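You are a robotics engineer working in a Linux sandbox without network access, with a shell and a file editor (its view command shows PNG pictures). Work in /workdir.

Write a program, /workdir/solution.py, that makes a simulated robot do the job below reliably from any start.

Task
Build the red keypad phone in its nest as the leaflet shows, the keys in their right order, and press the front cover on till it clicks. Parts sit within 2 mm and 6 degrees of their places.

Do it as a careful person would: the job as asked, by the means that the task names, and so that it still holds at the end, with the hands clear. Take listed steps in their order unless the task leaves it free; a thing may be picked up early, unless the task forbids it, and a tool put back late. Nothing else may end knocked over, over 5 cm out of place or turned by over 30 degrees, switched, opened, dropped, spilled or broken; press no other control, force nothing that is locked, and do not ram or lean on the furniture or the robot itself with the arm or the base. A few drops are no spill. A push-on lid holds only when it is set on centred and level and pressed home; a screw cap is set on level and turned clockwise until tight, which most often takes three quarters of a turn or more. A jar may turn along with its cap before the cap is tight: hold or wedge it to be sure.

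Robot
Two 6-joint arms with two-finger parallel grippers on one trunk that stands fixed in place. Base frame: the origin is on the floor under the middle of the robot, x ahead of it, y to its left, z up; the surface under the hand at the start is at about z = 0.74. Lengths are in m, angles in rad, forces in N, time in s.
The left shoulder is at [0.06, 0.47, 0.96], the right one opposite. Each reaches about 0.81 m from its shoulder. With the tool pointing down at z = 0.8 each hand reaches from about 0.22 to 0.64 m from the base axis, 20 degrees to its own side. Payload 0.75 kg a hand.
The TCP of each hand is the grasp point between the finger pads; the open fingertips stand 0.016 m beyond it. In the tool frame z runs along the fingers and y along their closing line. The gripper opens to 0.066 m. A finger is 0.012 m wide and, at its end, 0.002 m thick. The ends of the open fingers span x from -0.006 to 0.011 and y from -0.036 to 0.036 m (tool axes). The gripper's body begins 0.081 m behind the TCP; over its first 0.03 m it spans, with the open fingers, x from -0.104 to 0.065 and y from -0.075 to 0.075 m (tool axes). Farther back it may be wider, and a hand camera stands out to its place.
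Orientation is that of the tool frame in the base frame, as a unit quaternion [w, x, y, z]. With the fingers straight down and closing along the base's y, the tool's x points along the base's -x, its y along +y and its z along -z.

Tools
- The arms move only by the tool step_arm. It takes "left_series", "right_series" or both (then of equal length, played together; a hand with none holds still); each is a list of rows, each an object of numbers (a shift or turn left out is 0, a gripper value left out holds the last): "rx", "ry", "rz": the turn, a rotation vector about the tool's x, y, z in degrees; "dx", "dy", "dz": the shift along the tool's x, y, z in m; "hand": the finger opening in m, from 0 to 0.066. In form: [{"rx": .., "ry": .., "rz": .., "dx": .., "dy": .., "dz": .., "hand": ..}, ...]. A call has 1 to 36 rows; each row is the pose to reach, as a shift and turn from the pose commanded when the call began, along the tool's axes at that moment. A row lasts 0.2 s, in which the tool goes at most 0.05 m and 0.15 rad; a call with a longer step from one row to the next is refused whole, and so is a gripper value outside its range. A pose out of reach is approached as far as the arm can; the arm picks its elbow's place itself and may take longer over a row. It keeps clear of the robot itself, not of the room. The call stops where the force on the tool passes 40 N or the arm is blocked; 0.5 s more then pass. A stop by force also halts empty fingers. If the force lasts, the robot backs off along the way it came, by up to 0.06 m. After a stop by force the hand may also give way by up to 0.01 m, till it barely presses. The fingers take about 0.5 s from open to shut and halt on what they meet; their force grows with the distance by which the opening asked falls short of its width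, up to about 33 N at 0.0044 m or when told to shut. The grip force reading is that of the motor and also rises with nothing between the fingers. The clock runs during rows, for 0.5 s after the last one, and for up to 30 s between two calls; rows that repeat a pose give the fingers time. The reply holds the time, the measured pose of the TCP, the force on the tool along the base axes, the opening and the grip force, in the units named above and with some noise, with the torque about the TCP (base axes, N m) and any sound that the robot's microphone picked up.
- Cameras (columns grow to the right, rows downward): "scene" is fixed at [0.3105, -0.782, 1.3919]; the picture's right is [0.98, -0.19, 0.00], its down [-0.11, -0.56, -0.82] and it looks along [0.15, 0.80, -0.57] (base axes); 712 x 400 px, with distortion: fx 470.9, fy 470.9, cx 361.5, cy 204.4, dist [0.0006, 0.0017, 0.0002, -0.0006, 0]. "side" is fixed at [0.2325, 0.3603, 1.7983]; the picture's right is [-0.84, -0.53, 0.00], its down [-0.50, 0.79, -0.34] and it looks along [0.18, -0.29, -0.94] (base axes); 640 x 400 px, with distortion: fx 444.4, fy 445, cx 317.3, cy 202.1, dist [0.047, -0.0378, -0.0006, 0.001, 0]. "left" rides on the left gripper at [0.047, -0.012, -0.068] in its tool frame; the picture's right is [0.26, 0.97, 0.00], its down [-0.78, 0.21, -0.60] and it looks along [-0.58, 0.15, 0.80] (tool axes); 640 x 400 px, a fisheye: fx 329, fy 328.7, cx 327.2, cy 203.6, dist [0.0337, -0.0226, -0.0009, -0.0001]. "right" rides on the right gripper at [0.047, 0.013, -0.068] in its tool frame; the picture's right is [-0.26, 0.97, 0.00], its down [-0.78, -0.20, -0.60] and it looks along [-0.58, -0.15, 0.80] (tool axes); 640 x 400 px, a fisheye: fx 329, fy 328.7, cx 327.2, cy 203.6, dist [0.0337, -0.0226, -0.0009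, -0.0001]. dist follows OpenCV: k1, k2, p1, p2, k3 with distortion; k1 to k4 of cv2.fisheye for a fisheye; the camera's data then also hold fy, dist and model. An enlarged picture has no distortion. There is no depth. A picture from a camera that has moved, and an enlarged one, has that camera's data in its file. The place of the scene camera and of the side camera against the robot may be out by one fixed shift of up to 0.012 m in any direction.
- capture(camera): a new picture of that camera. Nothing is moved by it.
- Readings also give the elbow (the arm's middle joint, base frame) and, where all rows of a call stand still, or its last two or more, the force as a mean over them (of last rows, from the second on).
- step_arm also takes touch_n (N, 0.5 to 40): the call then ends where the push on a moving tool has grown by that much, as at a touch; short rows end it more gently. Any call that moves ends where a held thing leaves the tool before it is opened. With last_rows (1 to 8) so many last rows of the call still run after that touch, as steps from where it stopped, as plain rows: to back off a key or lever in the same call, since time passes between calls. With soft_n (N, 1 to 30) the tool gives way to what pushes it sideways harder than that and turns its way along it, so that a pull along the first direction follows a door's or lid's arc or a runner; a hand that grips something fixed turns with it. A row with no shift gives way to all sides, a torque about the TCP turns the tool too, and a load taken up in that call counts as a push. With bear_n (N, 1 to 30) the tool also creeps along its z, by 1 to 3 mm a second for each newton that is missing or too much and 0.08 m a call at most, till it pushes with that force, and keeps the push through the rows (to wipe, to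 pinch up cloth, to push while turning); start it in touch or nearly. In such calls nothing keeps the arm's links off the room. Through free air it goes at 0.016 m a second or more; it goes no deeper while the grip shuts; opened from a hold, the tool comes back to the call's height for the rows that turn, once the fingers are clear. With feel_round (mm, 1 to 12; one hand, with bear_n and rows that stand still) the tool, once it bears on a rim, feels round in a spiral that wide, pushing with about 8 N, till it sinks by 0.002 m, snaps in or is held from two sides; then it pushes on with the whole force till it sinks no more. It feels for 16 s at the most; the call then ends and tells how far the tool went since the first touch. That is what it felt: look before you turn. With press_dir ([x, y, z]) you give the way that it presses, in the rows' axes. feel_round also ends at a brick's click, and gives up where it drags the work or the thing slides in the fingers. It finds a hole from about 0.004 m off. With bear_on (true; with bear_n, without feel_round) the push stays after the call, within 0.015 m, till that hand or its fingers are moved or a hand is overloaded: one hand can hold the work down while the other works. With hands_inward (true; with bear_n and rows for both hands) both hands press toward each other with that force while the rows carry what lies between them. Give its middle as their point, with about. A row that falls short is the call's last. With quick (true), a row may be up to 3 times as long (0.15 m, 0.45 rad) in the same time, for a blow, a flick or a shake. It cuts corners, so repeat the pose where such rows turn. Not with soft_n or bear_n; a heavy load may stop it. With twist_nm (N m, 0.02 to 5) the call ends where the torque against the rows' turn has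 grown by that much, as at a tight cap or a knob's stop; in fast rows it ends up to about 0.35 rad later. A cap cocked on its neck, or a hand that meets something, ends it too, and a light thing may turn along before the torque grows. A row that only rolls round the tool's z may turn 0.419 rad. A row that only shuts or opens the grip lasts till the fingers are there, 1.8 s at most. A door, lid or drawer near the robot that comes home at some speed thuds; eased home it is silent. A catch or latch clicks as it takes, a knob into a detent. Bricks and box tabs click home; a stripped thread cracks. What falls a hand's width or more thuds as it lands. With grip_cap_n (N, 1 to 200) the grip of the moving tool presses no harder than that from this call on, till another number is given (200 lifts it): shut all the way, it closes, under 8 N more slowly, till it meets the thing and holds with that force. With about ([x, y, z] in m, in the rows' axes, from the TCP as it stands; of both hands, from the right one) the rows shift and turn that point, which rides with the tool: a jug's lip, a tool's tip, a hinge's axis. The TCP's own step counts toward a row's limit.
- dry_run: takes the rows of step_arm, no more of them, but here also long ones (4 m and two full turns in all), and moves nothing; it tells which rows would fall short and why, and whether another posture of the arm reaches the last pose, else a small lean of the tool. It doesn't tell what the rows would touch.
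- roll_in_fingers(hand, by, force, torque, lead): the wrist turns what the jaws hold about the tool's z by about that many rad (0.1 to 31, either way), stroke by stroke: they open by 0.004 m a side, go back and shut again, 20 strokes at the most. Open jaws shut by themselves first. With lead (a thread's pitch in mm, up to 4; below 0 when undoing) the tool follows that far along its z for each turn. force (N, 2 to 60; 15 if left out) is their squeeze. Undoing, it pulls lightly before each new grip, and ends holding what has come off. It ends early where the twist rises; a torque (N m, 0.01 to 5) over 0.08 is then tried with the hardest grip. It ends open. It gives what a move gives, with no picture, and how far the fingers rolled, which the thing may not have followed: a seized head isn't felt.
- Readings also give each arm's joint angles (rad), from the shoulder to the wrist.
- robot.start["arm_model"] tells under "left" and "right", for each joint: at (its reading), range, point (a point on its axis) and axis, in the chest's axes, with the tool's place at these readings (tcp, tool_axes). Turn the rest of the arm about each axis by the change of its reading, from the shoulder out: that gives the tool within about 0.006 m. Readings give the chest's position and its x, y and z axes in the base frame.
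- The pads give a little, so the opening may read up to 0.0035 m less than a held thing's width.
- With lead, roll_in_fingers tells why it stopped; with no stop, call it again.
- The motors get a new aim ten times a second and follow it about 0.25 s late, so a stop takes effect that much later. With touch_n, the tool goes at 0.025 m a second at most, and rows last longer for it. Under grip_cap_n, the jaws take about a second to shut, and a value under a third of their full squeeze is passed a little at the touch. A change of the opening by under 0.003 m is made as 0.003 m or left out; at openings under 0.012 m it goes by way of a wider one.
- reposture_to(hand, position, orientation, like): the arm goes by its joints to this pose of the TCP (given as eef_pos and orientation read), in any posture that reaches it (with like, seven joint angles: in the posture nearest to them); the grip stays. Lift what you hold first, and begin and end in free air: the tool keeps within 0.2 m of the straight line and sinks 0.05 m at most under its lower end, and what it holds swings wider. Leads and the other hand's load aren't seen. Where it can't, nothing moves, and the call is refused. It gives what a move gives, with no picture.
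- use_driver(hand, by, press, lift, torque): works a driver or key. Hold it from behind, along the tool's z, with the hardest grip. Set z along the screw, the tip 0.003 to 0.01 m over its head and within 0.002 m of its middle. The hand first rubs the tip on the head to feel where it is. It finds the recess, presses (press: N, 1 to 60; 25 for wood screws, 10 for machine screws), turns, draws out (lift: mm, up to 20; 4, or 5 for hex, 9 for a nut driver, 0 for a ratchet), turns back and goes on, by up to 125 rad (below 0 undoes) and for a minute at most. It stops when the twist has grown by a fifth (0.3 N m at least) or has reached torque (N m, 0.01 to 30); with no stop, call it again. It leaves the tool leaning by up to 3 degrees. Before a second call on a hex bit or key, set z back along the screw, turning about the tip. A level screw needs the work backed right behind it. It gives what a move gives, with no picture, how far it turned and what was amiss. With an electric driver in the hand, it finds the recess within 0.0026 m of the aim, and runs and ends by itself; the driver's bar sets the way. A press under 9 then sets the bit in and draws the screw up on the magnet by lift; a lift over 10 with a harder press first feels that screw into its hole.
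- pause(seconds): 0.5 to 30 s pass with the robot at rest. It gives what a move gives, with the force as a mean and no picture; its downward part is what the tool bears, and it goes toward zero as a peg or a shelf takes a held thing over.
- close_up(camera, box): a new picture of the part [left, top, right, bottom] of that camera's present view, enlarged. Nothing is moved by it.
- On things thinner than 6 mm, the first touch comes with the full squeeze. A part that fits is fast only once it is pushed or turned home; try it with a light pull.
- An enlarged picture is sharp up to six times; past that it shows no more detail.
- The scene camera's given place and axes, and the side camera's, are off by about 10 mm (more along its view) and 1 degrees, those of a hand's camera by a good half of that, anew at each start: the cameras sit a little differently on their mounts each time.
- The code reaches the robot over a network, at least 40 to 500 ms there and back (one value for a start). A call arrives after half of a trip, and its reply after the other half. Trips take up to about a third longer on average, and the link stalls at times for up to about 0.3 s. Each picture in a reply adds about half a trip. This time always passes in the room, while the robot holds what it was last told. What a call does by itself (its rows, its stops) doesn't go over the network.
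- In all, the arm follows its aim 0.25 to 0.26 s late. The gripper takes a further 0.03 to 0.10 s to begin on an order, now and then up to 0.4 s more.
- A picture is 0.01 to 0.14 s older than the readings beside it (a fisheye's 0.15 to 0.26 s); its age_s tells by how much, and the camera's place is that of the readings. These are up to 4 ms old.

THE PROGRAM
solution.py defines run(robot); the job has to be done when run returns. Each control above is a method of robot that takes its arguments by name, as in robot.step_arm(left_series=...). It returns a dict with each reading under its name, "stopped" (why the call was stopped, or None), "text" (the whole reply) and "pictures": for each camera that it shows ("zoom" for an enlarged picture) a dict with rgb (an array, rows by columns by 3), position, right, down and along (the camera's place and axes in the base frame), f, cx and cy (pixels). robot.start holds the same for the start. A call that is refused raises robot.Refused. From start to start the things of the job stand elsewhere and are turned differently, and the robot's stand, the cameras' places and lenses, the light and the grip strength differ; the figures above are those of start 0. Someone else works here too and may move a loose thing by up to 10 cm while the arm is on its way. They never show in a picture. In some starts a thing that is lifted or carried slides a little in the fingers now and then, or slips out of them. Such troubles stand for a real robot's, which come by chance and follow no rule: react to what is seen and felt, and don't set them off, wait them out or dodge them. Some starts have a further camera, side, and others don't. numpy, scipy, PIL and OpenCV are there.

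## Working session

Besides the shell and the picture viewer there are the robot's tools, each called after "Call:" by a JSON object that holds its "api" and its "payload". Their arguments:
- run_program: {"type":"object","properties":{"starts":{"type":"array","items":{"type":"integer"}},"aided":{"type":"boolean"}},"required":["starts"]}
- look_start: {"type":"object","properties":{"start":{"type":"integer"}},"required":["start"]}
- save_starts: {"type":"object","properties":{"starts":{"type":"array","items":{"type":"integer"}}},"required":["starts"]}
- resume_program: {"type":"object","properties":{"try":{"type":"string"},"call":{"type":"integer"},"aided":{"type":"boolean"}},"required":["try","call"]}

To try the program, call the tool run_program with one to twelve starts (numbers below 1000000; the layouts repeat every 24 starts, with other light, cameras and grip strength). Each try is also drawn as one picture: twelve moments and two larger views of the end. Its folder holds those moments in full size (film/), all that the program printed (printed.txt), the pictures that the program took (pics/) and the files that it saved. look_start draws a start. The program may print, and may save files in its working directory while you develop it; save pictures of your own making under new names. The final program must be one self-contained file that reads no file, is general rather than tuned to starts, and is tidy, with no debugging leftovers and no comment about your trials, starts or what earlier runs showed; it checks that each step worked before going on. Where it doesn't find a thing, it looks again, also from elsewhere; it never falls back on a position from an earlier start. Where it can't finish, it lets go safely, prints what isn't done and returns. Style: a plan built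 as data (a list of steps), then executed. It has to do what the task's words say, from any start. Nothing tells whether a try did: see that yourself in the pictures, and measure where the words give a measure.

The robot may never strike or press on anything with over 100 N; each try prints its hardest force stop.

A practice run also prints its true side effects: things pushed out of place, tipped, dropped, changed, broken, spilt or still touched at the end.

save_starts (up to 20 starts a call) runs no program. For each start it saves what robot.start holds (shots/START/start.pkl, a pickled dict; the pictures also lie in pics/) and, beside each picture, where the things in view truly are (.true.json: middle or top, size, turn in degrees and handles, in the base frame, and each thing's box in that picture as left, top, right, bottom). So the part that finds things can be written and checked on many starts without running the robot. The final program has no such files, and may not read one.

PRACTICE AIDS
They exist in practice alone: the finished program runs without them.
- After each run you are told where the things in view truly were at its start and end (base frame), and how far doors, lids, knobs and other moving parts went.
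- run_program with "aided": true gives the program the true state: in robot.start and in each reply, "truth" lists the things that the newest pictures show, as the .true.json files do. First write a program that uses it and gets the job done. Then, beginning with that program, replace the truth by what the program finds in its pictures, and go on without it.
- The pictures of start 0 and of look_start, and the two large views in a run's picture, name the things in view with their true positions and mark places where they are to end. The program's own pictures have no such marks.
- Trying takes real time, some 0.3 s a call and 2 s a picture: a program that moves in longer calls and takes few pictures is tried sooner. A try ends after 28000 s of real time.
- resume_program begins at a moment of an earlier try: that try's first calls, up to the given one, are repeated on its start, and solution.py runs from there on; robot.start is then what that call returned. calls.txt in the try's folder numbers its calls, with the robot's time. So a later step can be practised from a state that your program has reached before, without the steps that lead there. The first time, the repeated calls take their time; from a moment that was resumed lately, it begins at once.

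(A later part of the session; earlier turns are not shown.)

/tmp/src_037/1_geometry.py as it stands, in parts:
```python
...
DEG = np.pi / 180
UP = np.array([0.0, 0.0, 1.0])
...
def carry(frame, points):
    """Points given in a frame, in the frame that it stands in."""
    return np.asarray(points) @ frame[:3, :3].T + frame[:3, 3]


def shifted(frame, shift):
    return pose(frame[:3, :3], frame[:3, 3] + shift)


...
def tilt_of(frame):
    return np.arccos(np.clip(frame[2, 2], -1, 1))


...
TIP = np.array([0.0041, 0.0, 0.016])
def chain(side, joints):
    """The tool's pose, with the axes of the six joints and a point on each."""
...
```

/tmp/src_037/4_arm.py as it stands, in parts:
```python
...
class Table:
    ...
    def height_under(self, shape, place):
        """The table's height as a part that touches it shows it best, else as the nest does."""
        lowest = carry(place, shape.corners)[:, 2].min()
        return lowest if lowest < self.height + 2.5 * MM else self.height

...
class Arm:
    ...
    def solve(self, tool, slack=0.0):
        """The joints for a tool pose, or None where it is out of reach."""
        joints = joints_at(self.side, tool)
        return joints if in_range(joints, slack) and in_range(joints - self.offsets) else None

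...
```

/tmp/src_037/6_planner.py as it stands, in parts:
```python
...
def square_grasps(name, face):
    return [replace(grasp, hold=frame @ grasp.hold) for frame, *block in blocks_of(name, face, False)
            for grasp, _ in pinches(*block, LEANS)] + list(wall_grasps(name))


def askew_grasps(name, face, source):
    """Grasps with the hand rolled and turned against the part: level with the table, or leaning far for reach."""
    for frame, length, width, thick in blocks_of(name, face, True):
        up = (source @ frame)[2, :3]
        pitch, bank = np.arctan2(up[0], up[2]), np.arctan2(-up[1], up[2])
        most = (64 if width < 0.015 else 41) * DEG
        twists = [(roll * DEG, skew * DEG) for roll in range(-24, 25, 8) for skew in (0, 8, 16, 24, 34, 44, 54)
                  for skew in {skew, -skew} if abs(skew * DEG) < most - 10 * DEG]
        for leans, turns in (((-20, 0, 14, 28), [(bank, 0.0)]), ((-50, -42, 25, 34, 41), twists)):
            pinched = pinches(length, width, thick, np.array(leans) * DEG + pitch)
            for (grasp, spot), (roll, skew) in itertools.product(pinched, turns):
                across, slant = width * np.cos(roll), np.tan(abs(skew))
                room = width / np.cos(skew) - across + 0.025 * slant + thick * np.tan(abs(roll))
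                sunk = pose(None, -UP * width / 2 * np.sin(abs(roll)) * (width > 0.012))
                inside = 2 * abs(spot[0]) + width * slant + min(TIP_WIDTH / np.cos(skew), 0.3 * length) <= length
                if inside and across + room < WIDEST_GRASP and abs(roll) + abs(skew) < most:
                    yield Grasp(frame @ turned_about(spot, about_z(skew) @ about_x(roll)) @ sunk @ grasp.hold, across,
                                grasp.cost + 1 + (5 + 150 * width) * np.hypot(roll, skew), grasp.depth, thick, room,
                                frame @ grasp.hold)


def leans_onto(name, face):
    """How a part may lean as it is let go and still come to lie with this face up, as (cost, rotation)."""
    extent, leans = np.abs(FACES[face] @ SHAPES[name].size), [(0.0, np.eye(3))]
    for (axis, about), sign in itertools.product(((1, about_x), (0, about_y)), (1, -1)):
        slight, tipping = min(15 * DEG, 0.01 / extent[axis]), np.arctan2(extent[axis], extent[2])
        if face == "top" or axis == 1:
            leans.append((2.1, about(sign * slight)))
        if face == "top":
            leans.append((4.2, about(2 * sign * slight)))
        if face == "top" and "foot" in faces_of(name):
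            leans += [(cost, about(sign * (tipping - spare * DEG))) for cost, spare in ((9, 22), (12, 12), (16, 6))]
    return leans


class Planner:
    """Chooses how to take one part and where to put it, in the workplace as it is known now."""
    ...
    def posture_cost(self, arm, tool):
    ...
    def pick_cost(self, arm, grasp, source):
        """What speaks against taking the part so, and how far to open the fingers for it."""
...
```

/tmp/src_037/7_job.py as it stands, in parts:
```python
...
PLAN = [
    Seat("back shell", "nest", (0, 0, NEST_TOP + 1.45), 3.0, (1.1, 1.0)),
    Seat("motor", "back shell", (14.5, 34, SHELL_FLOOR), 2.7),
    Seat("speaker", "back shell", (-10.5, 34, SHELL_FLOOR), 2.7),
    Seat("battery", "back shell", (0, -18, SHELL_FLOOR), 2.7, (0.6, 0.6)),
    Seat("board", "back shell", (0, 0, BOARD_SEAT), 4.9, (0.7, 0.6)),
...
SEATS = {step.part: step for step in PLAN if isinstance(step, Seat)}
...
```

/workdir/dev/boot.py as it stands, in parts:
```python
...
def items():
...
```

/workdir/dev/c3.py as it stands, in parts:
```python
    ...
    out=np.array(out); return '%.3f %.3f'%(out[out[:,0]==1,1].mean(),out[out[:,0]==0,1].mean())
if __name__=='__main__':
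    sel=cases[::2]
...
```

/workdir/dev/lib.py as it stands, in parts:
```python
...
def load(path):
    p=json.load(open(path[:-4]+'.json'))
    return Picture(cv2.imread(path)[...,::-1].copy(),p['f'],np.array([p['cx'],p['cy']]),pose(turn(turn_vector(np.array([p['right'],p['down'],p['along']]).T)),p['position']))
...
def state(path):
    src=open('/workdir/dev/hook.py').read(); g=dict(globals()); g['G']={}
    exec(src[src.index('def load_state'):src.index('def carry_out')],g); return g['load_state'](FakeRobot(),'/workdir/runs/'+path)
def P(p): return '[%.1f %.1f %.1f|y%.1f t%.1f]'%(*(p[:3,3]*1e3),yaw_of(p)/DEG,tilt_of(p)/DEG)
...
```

```bash
cd /workdir/dev; export OMP_NUM_THREADS=1 OPENBLAS_NUM_THREADS=1; for r in 024 025 026 027 028 029 030 031 032 033 034; do ls -d ../runs/${r}_start* >/dev/null 2>&1 && python tab.py $r display | grep -E '^(9|1|17|2) ' | grep '~' | sed "s/^/$r /" | cut -c1-150; done; for s in 9 1 17; do grep -E ' plan | inspect|TROUBLE' ../runs/035_start$s/log.txt | cut -c1-140 | head -8; done; cat p4.py
```

```text
024 2   493 display r~>top c26 w34 L-49 z1.4 t25 !pick Lost the display is not in the fin => ok t18
024 2   516 display r~>top c26 w34 L41 z0.9 t18 => ok t0
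025 2   677 display r~>top c28 w33 L55 z-1.8 t25 |lift t20/20 s.76 => ok t0
028 1   440 display r~>top c26 w42 L-65 z2.3 t23 !notseen
028 2   412 display r~>top c25 w34 L58 z-0.3 t25 |lift t16/16 s.72 => ok t0
028 9   448 display r~>top c34 w33 L-47 z-0.3 t25 !left !FORCE => ok t4
028 9   466 display r~>top c27 w34 L-46 z1.4 t4 |lift t2/2 s.83 => ok t0
033 17  446 display r~>top c26 w34 L40 z0.9 t0 !missed => ok t25
033 17  466 display r~>top c28 w34 L-75 z2.6 t25 !notseen => ok t25
033 17  479 display r~>top c29 w34 L-75 z2.6 t25 !notseen => ok t25
033 17  494 display r~>top c29 w34 L-75 z2.6 t25 !notseen => ok t25
033 17  509 display r~>top c29 w34 L-75 z2.6 t25 !notseen => ok t25
033 17  524 display r~>top c29 w34 L-75 z2.6 t25 !notseen => ok t25
034 2   493 display r~>top c28 w34 L59 z2.1 t25 |lift t17/17 s.86 !F:after ! => ok t14
034 2   519 display r~>top c26 w34 L-55 z1.9 t14 |lift t13/13 s.78 => ok t0
034 17  905 display r~>top c29 w33 L39 z-0. t0 !measure_hold Lost the display is not in => ok t20
  51   74.0  inspect display True pic 15 [657.4 -77.8 750.6|y-111.6 t24.9] 0.72  cpu 0.7 T[658 -75 740|y-111 t25]
  80  105.3  inspect display True pic 20 [658.0 -78.1 750.2|y-109.6 t23.8] 0.71  cpu 0.7 T[659 -75 740|y-109 t24]
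  89  117.5   TROUBLE in pick Trouble the fingers have missed the display pic 21
  98  129.6  inspect display True pic 23 [669.6 -61.3 743.5|y-100.5 t0.2] 0.78  cpu 0.5 T[669 -58 740|y-100 t0]
 104  138.8  inspect display True pic 25 [669.7 -61.7 743.3|y-100.4 t0.4] 0.83  cpu 0.6 T[669 -58 740|y-100 t0]
 110  147.4  inspect display True pic 27 [669.8 -61.6 743.2|y-100.5 t0.2] 0.83  cpu 0.7 T[669 -58 740|y-100 t0]
 116  156.2  inspect display True pic 29 [669.7 -61.6 743.1|y-100.5 t0.4] 0.84  cpu 0.7 T[669 -58 740|y-100 t0]
  52   78.9  inspect display True pic 15 [639.9 -30.0 752.1|y-95.3 t0.2] 0.79  cpu 0.7 T[641 -40 751|y-96 t0]
  90  125.0  inspect display True pic 20 [638.3 -30.5 752.1|y-95.0 t0.2] 0.82  cpu 0.6 T[639 -41 751|y-96 t0]
 119  165.3  inspect display True pic 25 [638.9 -30.6 752.1|y-95.6 t0.1] 0.81  cpu 0.7 T[640 -41 751|y-97 t0]
 156  212.6  inspect display True pic 30 [640.0 -31.7 752.1|y-96.0 t0.0] 0.78  cpu 0.8 T[641 -42 751|y-97 t0]
 186  248.3  inspect display True pic 35 [638.0 -29.8 752.0|y-104.2 t0.1] 0.79  cpu 0.7 T[639 -40 751|y-105 t0]
 212  277.8  inspect display True pic 39 [623.5 -43.9 750.5|y-63.2 t21.6] 0.73  cpu 0.7 T[624 -55 740|y-64 t22]
 224  303.4   TROUBLE in pick Trouble the fingers have missed the display pic 40
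from lib import *
def mv(m):
    if m.arm is None: return 'DRAG'
    h=m.grasp.hold
    return '%s%s%s c%.0f w%.0f o%.0f l%.0f tip%s'%(m.arm.side[0],'L' if m.grasp.ledge else '' if m.grasp.square is None else '~','>seat' if m.to_seat else '>'+face_up(m.target)+' t%.0f'%(tilt_of(m.target)/DEG),m.cost,m.grasp.width*1e3,m.opening*1e3,np.degrees(np.arcsin(h[2,0])),np.round(carry(h,TIP)*1e3).astype(int))
def plan(w,name,src):
    t=time.time()
    try: r=mv(Planner(w,SEATS[name]).best_move(src,[]))
    except Trouble as e: r='FAIL %s'%e
    print('  %-10s t%2.0f'%(name,tilt_of(src)/DEG),r,'%.0fs'%(time.time()-t))
for a in sys.argv[1:]:
    run,names=(a.split(':')+[''])[:2]; print(run)
    if run.startswith('023'):
        w=state(run+'/state_99.pkl')
        for st in PLAN:
            if not isinstance(st,Seat): continue
            if not names or st.part in names.split(','): plan(w,st.part,w.loose[st.part][0].pose)
            w.note_seated(st.part)
        if not names:
            a,t,e=pressing_pose(w,PLAN[-1],carry(w.seat_of('front cover'),[0,0.0095,0.008])); print('  press',a.side,P(t),e*1e3,a.solve(t)/DEG)
    else:
        S=pickle.load(open('../runs/%s/seen.pkl'%run,'rb'))
        for name in names.split(','):
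            w=state(run+'/state_%d.pkl'%PLAN.index(SEATS[name])); plan(w,name,[q for j,n,q in S if n==name][0])Traceback (most recent call last):
  File "/workdir/dev/tab.py", line 7, in <module>
    for l in open(d+'/log.txt'):
             ~~~~^^^^^^^^^^^^^^
FileNotFoundError: [Errno 2] No such file or directory: '/workdir/runs/027_start0/log.txt'
grep: ../runs/035_start1/log.txt: No such file or directory
```

```bash
cd /workdir/dev; export OMP_NUM_THREADS=1 OPENBLAS_NUM_THREADS=1
cat > p5.py <<'E'
from lib import *
def listing(run,name='display',top=10,which=0):
    S=pickle.load(open('../runs/%s/seen.pkl'%run,'rb')); w=state(run+'/state_%d.pkl'%PLAN.index(SEATS[name])); src=[q for j,n,q in S if n==name][which]
    pl=Planner(w,SEATS[name]); src=shifted(src,UP*(w.table.height-w.table.height_under(pl.shape,src))); print(run,P(src)); out={}
    for g in itertools.chain(square_grasps(name,'top'),askew_grasps(name,'top',src)):
        for arm in w.arms.values():
            c,o=pl.pick_cost(arm,g,src)
            if c<np.inf:
                t=src@g.hold; y=g.hold[:3,1]; sq=g.hold if g.square is None else g.square
                roll=np.degrees(np.arcsin(y[2])); skew=np.degrees(np.arcsin(np.cross(sq[:3,1],y)[2])); key=(arm.side[0],round(np.hypot(*(np.abs(sq[:2,1])*pl.shape.size[:2]))*1e3) if np.abs(sq[:2,1]).min()<0.1 else 'diag',round(roll),round(skew))
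                r=(c+g.cost,g.cost,pl.posture_cost(arm,t),180-tilt_of(t)/DEG,g.depth*1e3,o*1e3,carry(g.hold,TIP)*1e3,arm.solve(t)[1:3]/DEG)
                if key not in out or r[0]<out[key][0]: out[key]=r
    for k,r in sorted(out.items(),key=lambda x:x[1][0])[:top]: print('  ',k,'c%.1f g%.1f post%.1f tilt%.0f d%.1f o%.0f'%r[:6],np.round(r[6]),np.round(r[7]))
if __name__=='__main__':
    for run in sys.argv[1:]: listing(run)
E
python p5.py 037_start33 033_start17 037_start25 037_start26 037_start31
```

```text
037_start33 [656.7 -77.1 749.6|y-111.8 t24.9]
   ('r', 34, -24, -15) c17.6 g8.2 post9.2 tilt43 d3.5 o54 [-1.  2. -3.] [69. 42.]
   ('r', 'diag', 0, 0) c18.3 g11.2 post4.2 tilt43 d3.5 o60 [-1.  2.  4.] [64. 52.]
   ('r', 'diag', -8, 0) c19.6 g13.0 post5.8 tilt43 d3.5 o64 [-1.  2.  1.] [66. 48.]
   ('r', 'diag', 8, 0) c21.1 g13.0 post7.1 tilt35 d3.5 o64 [-1.  2.  0.] [69. 37.]
   ('r', 'diag', -16, 0) c22.1 g14.8 post7.2 tilt43 d3.5 o64 [-0.  2. -3.] [67. 46.]
033_start17 [643.3 -34.5 753.0|y-95.6 t0.3]
   ('r', 'diag', 0, 0) c12.3 g4.0 post8.3 tilt45 d5.7 o63 [-2.  2.  1.] [68. 43.]
   ('r', 'diag', -8, 0) c15.5 g6.9 post8.6 tilt50 d5.7 o64 [-1.  2. -2.] [67. 49.]
   ('r', 42, 8, 16) c15.8 g5.6 post10.2 tilt51 d5.7 o61 [-0.  1. -1.] [69. 45.]
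   ('r', 34, 16, -23) c16.6 g8.7 post7.0 tilt43 d3.0 o56 [-2.  2. -1.] [68. 43.]
   ('r', 34, -16, -23) c18.0 g8.7 post8.7 tilt44 d3.0 o56 [-2.  2. -1.] [69. 41.]
   ('r', 42, 16, 8) c23.0 g8.9 post10.5 tilt52 d2.2 o54 [-1.  2. -1.] [69. 44.]
   ('r', 42, 16, 15) c23.7 g9.8 post8.6 tilt45 d2.2 o59 [-2.  2. -1.] [69. 41.]
   ('r', 34, -24, 0) c390.5 g10.5 post9.9 tilt47 d2.2 o40 [11.  2. -2.] [70. 42.]
   ('r', 34, 24, -7) c397.2 g10.6 post5.8 tilt41 d2.2 o46 [11.  2. -2.] [68. 42.]
037_start25 [664.8 -80.0 752.1|y-65.0 t22.7]
   ('r', 42, 0, 0) c7.5 g3.1 post4.4 tilt41 d5.7 o52 [-0. -8.  2.] [64. 50.]
   ('r', 42, 8, 0) c8.8 g4.6 post4.1 tilt41 d5.7 o52 [ 0. -8. -1.] [64. 50.]
   ('r', 42, -8, 0) c10.8 g4.7 post6.1 tilt42 d5.7 o52 [ 0. -8. -1.] [65. 48.]
   ('r', 42, 0, 8) c10.8 g3.9 post7.0 tilt42 d5.7 o56 [-0.  1.  2.] [67. 44.]
   ('r', 42, -8, 8) c11.1 g4.5 post6.5 tilt42 d5.7 o56 [ 0.  1. -1.] [66. 45.]
   ('r', 42, 8, -8) c12.6 g4.5 post8.1 tilt42 d5.7 o56 [-0.  1. -1.] [68. 42.]
   ('r', 42, -8, 16) c13.0 g5.8 post7.2 tilt43 d5.7 o61 [-0.  1. -1.] [67. 45.]
   ('r', 42, 0, 16) c13.7 g5.4 post8.3 tilt43 d5.7 o61 [-0.  1.  2.] [68. 43.]
   ('r', 42, 8, 8) c15.6 g6.0 post6.5 tilt43 d3.0 o56 [-0.  1.  2.] [67. 44.]
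   ('r', 42, -16, 0) c21.3 g7.2 post7.1 tilt43 d3.5 o50 [ 1. -8. -1.] [66. 46.]
037_start26 [624.1 -65.5 749.9|y-90.3 t24.9]
   ('r', 34, 16, -8) c9.2 g6.3 post2.9 tilt37 d5.7 o49 [12.  1. -2.] [65. 46.]
   ('r', 34, 8, -16) c9.3 g6.3 post3.0 tilt37 d3.5 o53 [-1.  0.  2.] [65. 46.]
   ('r', 34, 0, -24) c9.7 g6.5 post3.3 tilt37 d5.7 o58 [-1.  0.  2.] [64. 50.]
   ('r', 34, 0, -16) c9.9 g5.1 post4.8 tilt42 d5.7 o52 [-1.  0.  2.] [66. 47.]
   ('r', 34, -8, -16) c10.8 g6.4 post4.5 tilt44 d3.5 o53 [-1.  0.  2.] [64. 51.]
   ('r', 34, 8, -8) c11.1 g5.2 post5.9 tilt42 d5.7 o48 [12.  0.  0.] [68. 43.]
   ('r', 34, -8, -24) c11.2 g6.7 post4.5 tilt36 d5.7 o59 [-1.  0. -0.] [66. 45.]
   ('r', 34, 8, -24) c12.0 g6.8 post5.2 tilt44 d5.7 o59 [-1.  0.  0.] [64. 52.]
   ('r', 34, 24, -7) c12.0 g9.1 post2.2 tilt33 d3.0 o46 [11.  2. -2.] [63. 49.]
   ('r', 34, -16, -8) c12.3 g6.4 post6.0 tilt44 d5.7 o49 [12.  1. -2.] [65. 49.]
037_start31 [632.6 -94.5 749.8|y-100.1 t0.4]
   ('r', 42, -8, 8) c6.1 g4.0 post2.2 tilt35 d5.7 o56 [-0. -0. -2.] [63. 50.]
   ('r', 34, 8, -8) c6.4 g4.6 post1.7 tilt35 d5.7 o48 [13.  0. -2.] [63. 51.]
   ('r', 34, 8, -16) c6.5 g4.9 post1.6 tilt35 d5.7 o53 [ 0.  0. -2.] [62. 52.]
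   ('r', 42, -8, 16) c6.6 g5.3 post1.3 tilt35 d5.7 o61 [-0. -0. -2.] [62. 54.]
   ('r', 'diag', 0, 0) c6.6 g3.7 post2.9 tilt35 d5.7 o63 [-2.  2.  1.] [62. 52.]
   ('r', 42, -8, 0) c6.9 g4.1 post2.8 tilt35 d5.7 o52 [-0. -9. -2.] [65. 47.]
   ('r', 34, 0, -16) c7.2 g4.7 post2.5 tilt41 d5.7 o52 [-0.  0.  1.] [63. 52.]
   ('r', 34, 0, -8) c7.4 g4.3 post3.2 tilt41 d5.7 o48 [13.  0.  1.] [65. 49.]
   ('r', 34, 8, 0) c7.5 g4.1 post3.4 tilt35 d5.7 o44 [13.  0. -2.] [66. 45.]
   ('r', 42, 0, 16) c7.6 g4.9 post2.7 tilt34 d5.7 o61 [-0.  0.  1.] [64. 47.]
```

```bash
cd /workdir/dev; cat x6.py; grep -h -E 'TRY|RESULT' ../runs/035_start*/log.txt | cut -c12-150 | head -70
```

```text
# far display: pick, lift, put back; corner grasps first, then the others
def is_corner(g): return g.width>0.045
def choose(w,pl,src,corner):
    a=w.arms['right']; src=shifted(src,UP*(w.table.height-w.table.height_under(pl.shape,src)))
    gs=[g for g in square_grasps('display','top')+list(askew_grasps('display','top',src)) if is_corner(g)==corner]
    c=[(g.cost+r[0],i,r[1]) for i,g in enumerate(gs) for r in [pl.pick_cost(a,g,src)]]; b=min(c)
    if b[0]==np.inf: return None
    g=gs[b[1]]; sk=0 if g.square is None else turn_vector(g.hold[:3,:3]@g.square[:3,:3].T)/DEG
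    log(' CHOSE corner',corner,'c%.1f w%.0f depth %.1f tilt %.0f'%(b[0],g.width*1e3,g.depth*1e3,180-tilt_of(src@g.hold)/DEG),'twist',sk,'q',a.solve(src@g.hold)/DEG)
    return Move(b[0],a,g,b[2],src,False)
def run(robot):
    robot=Proxy(robot)
    try:
        w=Workplace(robot); w.calibrate('right'); w.arms={'right':w.arms['right'],'left':w.arms['left']}
        global side_for; side_for=lambda p:'right'
        c=[np.array(t['centre']) for t in robot.start['truth'] if t['name']=='small display'][0]
        w.remember('display',w.look_round('display',c))
        for k,corner in enumerate((1,1,1,0,0,1)):
            if not w.inspect('display',w.loose['display'][0]) and not any(w.inspect('display',g) for g in w.look_round('display',c)[:2]): break
            seen=w.loose['display'][0]; h=Handling(w,SEATS['display']); pl=Planner(w,h.step); m=choose(w,pl,seen.pose,bool(corner))
            if m is None: log(' NONE corner',corner); continue
            h.arm=m.arm
            try:
                h.pick(m,seen); a=h.arm
                if k==5: h.put_on_table(pl,pl.move_as_held(a,h.grasp(),False).target); w.inspect('display',w.loose['display'][0]); break
                t0=a.tool; a.go(a.raised(a.joints,0.05)); a.go(joints_at('right',t0)); h.measure_hold(h.photo(h.held.moved(a.tool)),[h.held.pose],SLIPS)
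                log(' RESULT held',corner)
                goal=shifted(t0,-UP*(HOVER-0.0015)); a.slide(shifted(goal,UP*0.006)); a.settle(goal,a.load,np.array([2,2,1.5])*MM); h.let_go()
            except Trouble as e:
                log(' RESULT failed',corner,e); h.recover(pl)
    except Exception: log(traceback.format_exc()); print(traceback.format_exc()[-600:])
    log('END cpu %.0f'%time.process_time())
  RESULT held 0
  RESULT held 0
  RESULT held 1
  RESULT held 1
  RESULT held 1
  RESULT held 0
  RESULT held 0
  RESULT held 1
  RESULT held 1
  RESULT held 1
  RESULT held 0
  RESULT failed 0 the right arm stopped: stopped in row 1 (right hand): the held thing left the tool; the commanded pose is now the measure
  RESULT failed 1 the fingers have missed the display
  RESULT failed 1 the fingers have missed the display
  RESULT held 1
  RESULT failed 1 the fingers have missed the display
  RESULT held 1
  RESULT held 1
  RESULT held 1
  RESULT held 0
  RESULT held 0
  RESULT held 1
  RESULT held 1
  RESULT held 1
  RESULT held 0
  RESULT held 0
  RESULT held 1
  RESULT held 1
  RESULT failed 1 the right arm stopped: stopped in row 4 (right hand): the held thing left the tool; the commanded pose is now the measure
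  RESULT held 0
  RESULT held 0
  RESULT held 1
  RESULT failed 1 the fingers have missed the display
```

```bash
cd /workdir/dev; for d in ../runs/035_start*; do echo $d; grep -E 'CHOSE|RESULT|NONE' $d/log.txt | cut -c13-150 | sed -e 's/CHOSE corner//' -e 's/ q .*//' | tr '\n' ' ' | sed -e 's/RESULT \(held\|failed\) [01]/\1\n/g' | sed -e 's/the fingers have missed the display//' -e 's/the right arm.*now the measure//' | cut -c1-90; done
```

```text
../runs/035_start13
 NONE corner 1  NONE corner 1  NONE corner 1   False c12.8 w33 depth 3.5 tilt 44 twist [16
   False c16.9 w34 depth 3.5 tilt 52 twist [  0.  -0. -24.]  held
  NONE corner 1 
../runs/035_start16
  True c11.7 w53 depth 5.7 tilt 43 twist [0. 0. 0.]  held
   True c11.5 w53 depth 5.7 tilt 36 twist [0. 0. 0.]  held
   True c11.2 w53 depth 5.7 tilt 36 twist [0. 0. 0.]  held
   False c11.2 w42 depth 3.5 tilt 37 twist [-1.1  7.9 16. ]  held
   False c6.3 w42 depth 5.7 tilt 40 twist 0  held
   True c14.0 w53 depth 5.7 tilt 43 twist [0. 0. 0.] 
../runs/035_start17
  True c14.3 w53 depth 5.7 tilt 45 twist 0  held
   True c13.9 w53 depth 5.7 tilt 45 twist 0  held
   True c14.1 w53 depth 5.7 tilt 45 twist 0  held
   False c15.6 w33 depth 3.0 tilt 43 twist [ 15.9  -2.2 -15.9]  held
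   False c12.2 w34 depth 5.7 tilt 42 twist [ 8.  -0.6 -8. ]  failed
    True c15.2 w53 depth 2.2 tilt 40 twist 0  failed
  
../runs/035_start2
  True c14.6 w53 depth 2.2 tilt 45 twist [0. 0. 0.]  failed
    True c17.1 w53 depth 3.0 tilt 43 twist [0. 0. 0.]  held
   True c16.9 w53 depth 3.0 tilt 43 twist [0. 0. 0.]  failed
   NONE corner 0  NONE corner 0  NONE corner 1 
../runs/035_start20
  True c7.2 w53 depth 5.7 tilt 35 twist 0  held
   True c7.2 w53 depth 5.7 tilt 35 twist 0  held
   True c7.1 w53 depth 5.7 tilt 35 twist 0  held
   False c2.6 w42 depth 5.7 tilt 40 twist 0  held
   False c2.7 w42 depth 5.7 tilt 40 twist 0  held
   True c6.9 w53 depth 5.7 tilt 35 twist 0 
../runs/035_start4
  True c17.4 w53 depth 3.0 tilt 43 twist 0  held
   True c15.8 w53 depth 2.2 tilt 42 twist 0  held
   True c11.8 w53 depth 3.5 tilt 40 twist 0  held
   False c9.9 w42 depth 3.5 tilt 41 twist [-0. -0. 16.]  held
   False c6.6 w42 depth 5.7 tilt 42 twist 0  held
   True c13.2 w53 depth 2.2 tilt 42 twist 0 
../runs/035_start7
  True c8.7 w53 depth 5.7 tilt 35 twist 0  held
   True c8.6 w53 depth 5.7 tilt 35 twist 0  held
   True c19.2 w51 depth 3.0 tilt 41 twist [ 10.1 -12.4   0. ]  failed
    False c6.7 w34 depth 2.2 tilt 33 twist 0  held
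   False c2.0 w34 depth 3.5 tilt 30 twist 0  held
   True c7.1 w53 depth 5.7 tilt 33 twist 0 
../runs/035_start9
  True c14.3 w53 depth 3.0 tilt 43 twist [0. 0. 0.]  held
   True c14.3 w53 depth 3.0 tilt 43 twist [0. 0. 0.]  failed
   NONE corner 1  NONE corner 0  NONE corner 0  NONE corner 1 
```

```bash
cd /workdir/dev; for s in 9 13; do awk '/follow|settle|grip/' ../runs/036_start$s/calls.log | sed -e 's/aim.*tip/tip/' | awk '$1>50' | cut -c1-100 | grep -v settle | head -24; echo; done; sed -n '/^SHOULDER/,/^def chain/p' ../src/1_geometry.py | head -30
```

```text
  54   86.1 r follow   n4 tip [649.6, -83.8, 773.0] F [2.7, 1.5, 2.5]
  57   89.0 r follow   n4 tip [644.9, -87.4, 756.7] F [-3.3, -2.8, 2.4]
  58   94.1 r follow   n22 tip [632.2, -125.7, 747.9] F [13.2, 8.6, -3.8]
  59   95.3 r follow   n3 tip [633.2, -125.7, 752.0] F [1.4, 0.5, -5.9]
  60   96.8 r follow   n5 tip [631.5, -126.5, 778.5] F [9.5, 4.4, -5.1]
  68  106.7 r follow   n4 tip [643.8, -89.2, 766.1] F [-12.6, -7.4, 3.6]
  69  108.0 r follow   n4 tip [640.6, -91.6, 755.4] F [-7.8, -4.4, 2.7]
  70  113.8 r follow   n26 tip [605.3, -114.4, 747.5] F [11.6, 6.1, -3.5]
  71  115.0 r follow   n3 tip [606.1, -114.6, 752.5] F [-0.4, -0.5, -5.2]
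  72  116.5 r follow   n5 tip [604.1, -116.0, 778.0] F [7.5, 4.5, -5.1]
  95  160.7 r follow   n4 tip [684.4, -208.1, 764.6] F [-13.1, -4.1, 3.2]
  99  164.4 r follow   n4 tip [681.5, -210.8, 754.5] F [-5.7, -1.5, 5.7]
 100  165.6 r follow   n3 tip [682.4, -210.3, 754.4] F [-11.9, -4.0, 8.5]
 101  170.8 r follow   n23 tip [652.4, -237.7, 747.9] F [12.7, 4.7, -2.4]
 102  172.0 r follow   n3 tip [653.8, -237.6, 754.1] F [-0.3, -0.9, -4.1]
 103  173.6 r follow   n5 tip [652.6, -238.7, 781.8] F [8.7, 2.3, -5.0]
 143  249.1 r follow   n4 tip [645.2, -303.6, 763.8] F [-10.1, -3.0, 2.5]
 145  251.3 r follow   n4 tip [641.2, -304.2, 753.4] F [-6.2, -1.9, 4.5]
 146  256.7 r follow   n24 tip [602.2, -314.9, 745.4] F [12.6, 3.1, -1.3]
 147  257.8 r follow   n3 tip [603.4, -314.7, 751.7] F [2.8, 1.7, -4.2]
 148  259.6 r follow   n6 tip [604.6, -314.3, 782.3] F [2.0, 0.0, -4.6]

  56  103.9 r follow   n4 tip [614.9, -25.3, 766.1] F [-10.8, -7.2, 3.8]
  57  105.7 r follow   n4 tip [612.0, -28.0, 753.6] F [-9.6, -6.3, 2.9]
  58  111.8 r follow   n26 tip [570.6, -56.6, 742.2] F [12.0, 5.8, -4.0]
  59  113.2 r follow   n3 tip [571.4, -56.5, 747.8] F [1.1, 1.3, -5.3]
  60  115.1 r follow   n5 tip [570.5, -56.7, 776.1] F [8.1, 5.6, -6.6]
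  68  129.8 r follow   n4 tip [611.0, -27.3, 755.6] F [-12.8, -9.1, 3.5]
  69  131.4 r follow   n4 tip [609.9, -29.0, 748.6] F [0.9, 0.5, 4.4]
  70  132.8 r follow   n3 tip [609.9, -29.0, 748.3] F [-12.4, -9.5, 7.6]
  71  139.5 r follow   n29 tip [578.3, -55.3, 742.5] F [11.7, 10.5, -2.7]
  72  140.9 r follow   n3 tip [578.8, -54.8, 747.5] F [2.8, 2.4, -4.4]
  73  142.7 r follow   n5 tip [577.9, -56.0, 776.5] F [10.6, 7.1, -6.0]
  97  186.6 r follow   n4 tip [689.2, -160.7, 756.5] F [-14.4, -6.9, 3.1]
  98  188.2 r follow   n4 tip [687.2, -162.9, 748.5] F [0.4, -0.9, 4.5]
  99  189.7 r follow   n3 tip [687.4, -162.8, 748.3] F [-13.2, -7.7, 7.3]
 100  195.7 r follow   n26 tip [658.5, -192.1, 742.1] F [12.4, 7.7, -1.9]
 101  197.1 r follow   n3 tip [660.9, -191.0, 750.4] F [8.1, 3.2, -6.3]
 102  198.9 r follow   n5 tip [659.6, -191.3, 778.8] F [9.4, 5.1, -5.5]
 126  246.8 r follow   n4 tip [600.2, -264.5, 755.8] F [-9.2, -3.7, 2.5]
 127  248.5 r follow   n4 tip [598.1, -265.8, 747.6] F [-0.6, 0.1, 5.1]
 128  253.4 r follow   n20 tip [568.3, -292.2, 740.1] F [11.7, 6.2, -1.0]
 129  254.8 r follow   n3 tip [569.9, -292.1, 746.6] F [0.7, 0.4, -5.3]
 130  256.8 r follow   n6 tip [569.8, -292.7, 776.0] F [-1.0, -0.5, -5.1]

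SHOULDER = {"left": np.array([0.06, 0.47, 0.96]), "right": np.array([0.06, -0.47, 0.96])}
UPPER_ARM = np.array([0.06, 0.0, 0.3])
FOREARM = 0.3
HAND = 0.2
JOINT_MIN = np.array([-3.0, -1.8, 0.45, -2.6, 0.25, -2.95])
JOINT_MAX = np.array([3.0, 1.235, 3.0, 2.6, 2.0, 2.95])
FINGERS_DOWN = np.diag([-1.0, 1.0, -1.0])
TIP = np.array([0.0041, 0.0, 0.016])


def chain(side, joints):
```

```bash
cd /workdir/dev; export OMP_NUM_THREADS=1 OPENBLAS_NUM_THREADS=1
cat > p6.py <<'E'
from p5 import *
import p5,lib
src=open('../src/6_planner.py').read(); s=src[src.index('def askew_grasps'):src.index('def leans_onto')]
s=s.replace('(64 if width < 0.015 else 41)','(64 if width < 0.015 else 47)').replace('0.025 * slant','0.016 * slant').replace('(0, 8, 16, 24, 34, 44, 54)','(0, 8, 16, 24, 30, 36, 44, 54)').replace('(5 + 150 * width) * np.hypot(roll, skew)','(5 + 150 * width) * np.hypot(roll * (1 + 2000 * width * abs(roll) * width), skew)')
g=vars(p5); exec(s,g)
for run in sys.argv[1:]: listing(run,top=6)
listing('035_start9x',which=3) if 0 else 0
E
python p6.py 037_start33 033_start17 037_start26 037_start31
```

```text
037_start33 [656.7 -77.1 749.6|y-111.8 t24.9]
   ('r', 42, 0, 24) c15.4 g7.0 post8.3 tilt45 d5.7 o63 [-0.  1.  2.] [68. 43.]
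   ('r', 'diag', 0, 0) c18.3 g11.2 post4.2 tilt43 d3.5 o60 [-1.  2.  4.] [64. 52.]
   ('r', 'diag', -8, 0) c21.0 g14.5 post5.8 tilt43 d3.5 o64 [-1.  2.  1.] [66. 48.]
   ('r', 34, -24, -15) c21.3 g11.9 post9.2 tilt43 d3.5 o52 [-1.  2. -3.] [69. 42.]
   ('r', 'diag', 8, 0) c22.5 g14.4 post7.1 tilt35 d3.5 o64 [-1.  2.  0.] [69. 37.]
   ('r', 'diag', -16, 0) c27.8 g20.6 post7.2 tilt43 d3.5 o64 [-0.  2. -3.] [67. 46.]
033_start17 [643.3 -34.5 753.0|y-95.6 t0.3]
   ('r', 'diag', 0, 0) c12.3 g4.0 post8.3 tilt45 d5.7 o63 [-2.  2.  1.] [68. 43.]
   ('r', 42, 8, 24) c15.7 g7.4 post8.3 tilt51 d5.7 o64 [-1.  1. -1.] [67. 50.]
   ('r', 42, 8, 16) c16.2 g6.0 post10.2 tilt51 d5.7 o59 [-0.  1. -1.] [69. 45.]
   ('r', 42, 0, 24) c16.5 g6.8 post9.6 tilt50 d5.7 o63 [-0.  1.  2.] [68. 45.]
   ('r', 34, 16, -23) c16.8 g9.9 post7.0 tilt43 d3.0 o55 [-2.  2. -1.] [68. 43.]
   ('r', 34, 0, -36) c16.9 g8.4 post8.5 tilt50 d5.7 o64 [-1.  0.  2.] [67. 49.]
037_start26 [624.1 -65.5 749.9|y-90.3 t24.9]
   ('r', 34, 8, -16) c9.3 g5.6 post2.9 tilt37 d5.7 o47 [-1.  0. -0.] [65. 46.]
   ('r', 34, 0, -24) c9.7 g6.5 post3.3 tilt37 d5.7 o54 [-1.  0.  2.] [64. 50.]
   ('r', 34, 0, -16) c9.9 g5.1 post4.8 tilt42 d5.7 o50 [-1.  0.  2.] [66. 47.]
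   ('r', 34, 0, -30) c10.7 g7.5 post3.2 tilt39 d5.7 o58 [-1.  0.  2.] [61. 55.]
   ('r', 34, 16, -8) c10.9 g8.0 post2.9 tilt37 d5.7 o48 [12.  1. -2.] [65. 46.]
   ('r', 34, -8, -30) c11.1 g7.8 post3.2 tilt38 d5.7 o59 [-1.  0. -0.] [63. 52.]
037_start31 [632.6 -94.5 749.8|y-100.1 t0.4]
   ('r', 'diag', 0, 0) c6.6 g3.7 post2.9 tilt35 d5.7 o63 [-2.  2.  1.] [62. 52.]
   ('r', 34, 8, -8) c6.7 g5.0 post1.7 tilt35 d5.7 o47 [13.  0. -2.] [63. 51.]
   ('r', 42, -8, 8) c6.7 g4.6 post2.2 tilt35 d5.7 o55 [-0. -0. -2.] [63. 50.]
   ('r', 34, 8, -16) c6.7 g5.1 post1.6 tilt35 d5.7 o50 [ 0.  0. -2.] [62. 52.]
   ('r', 42, -8, 16) c7.0 g5.7 post1.3 tilt35 d5.7 o59 [-0. -0. -2.] [62. 54.]
   ('r', 34, 0, -16) c7.2 g4.7 post2.5 tilt41 d5.7 o50 [-0.  0.  1.] [63. 52.]
```

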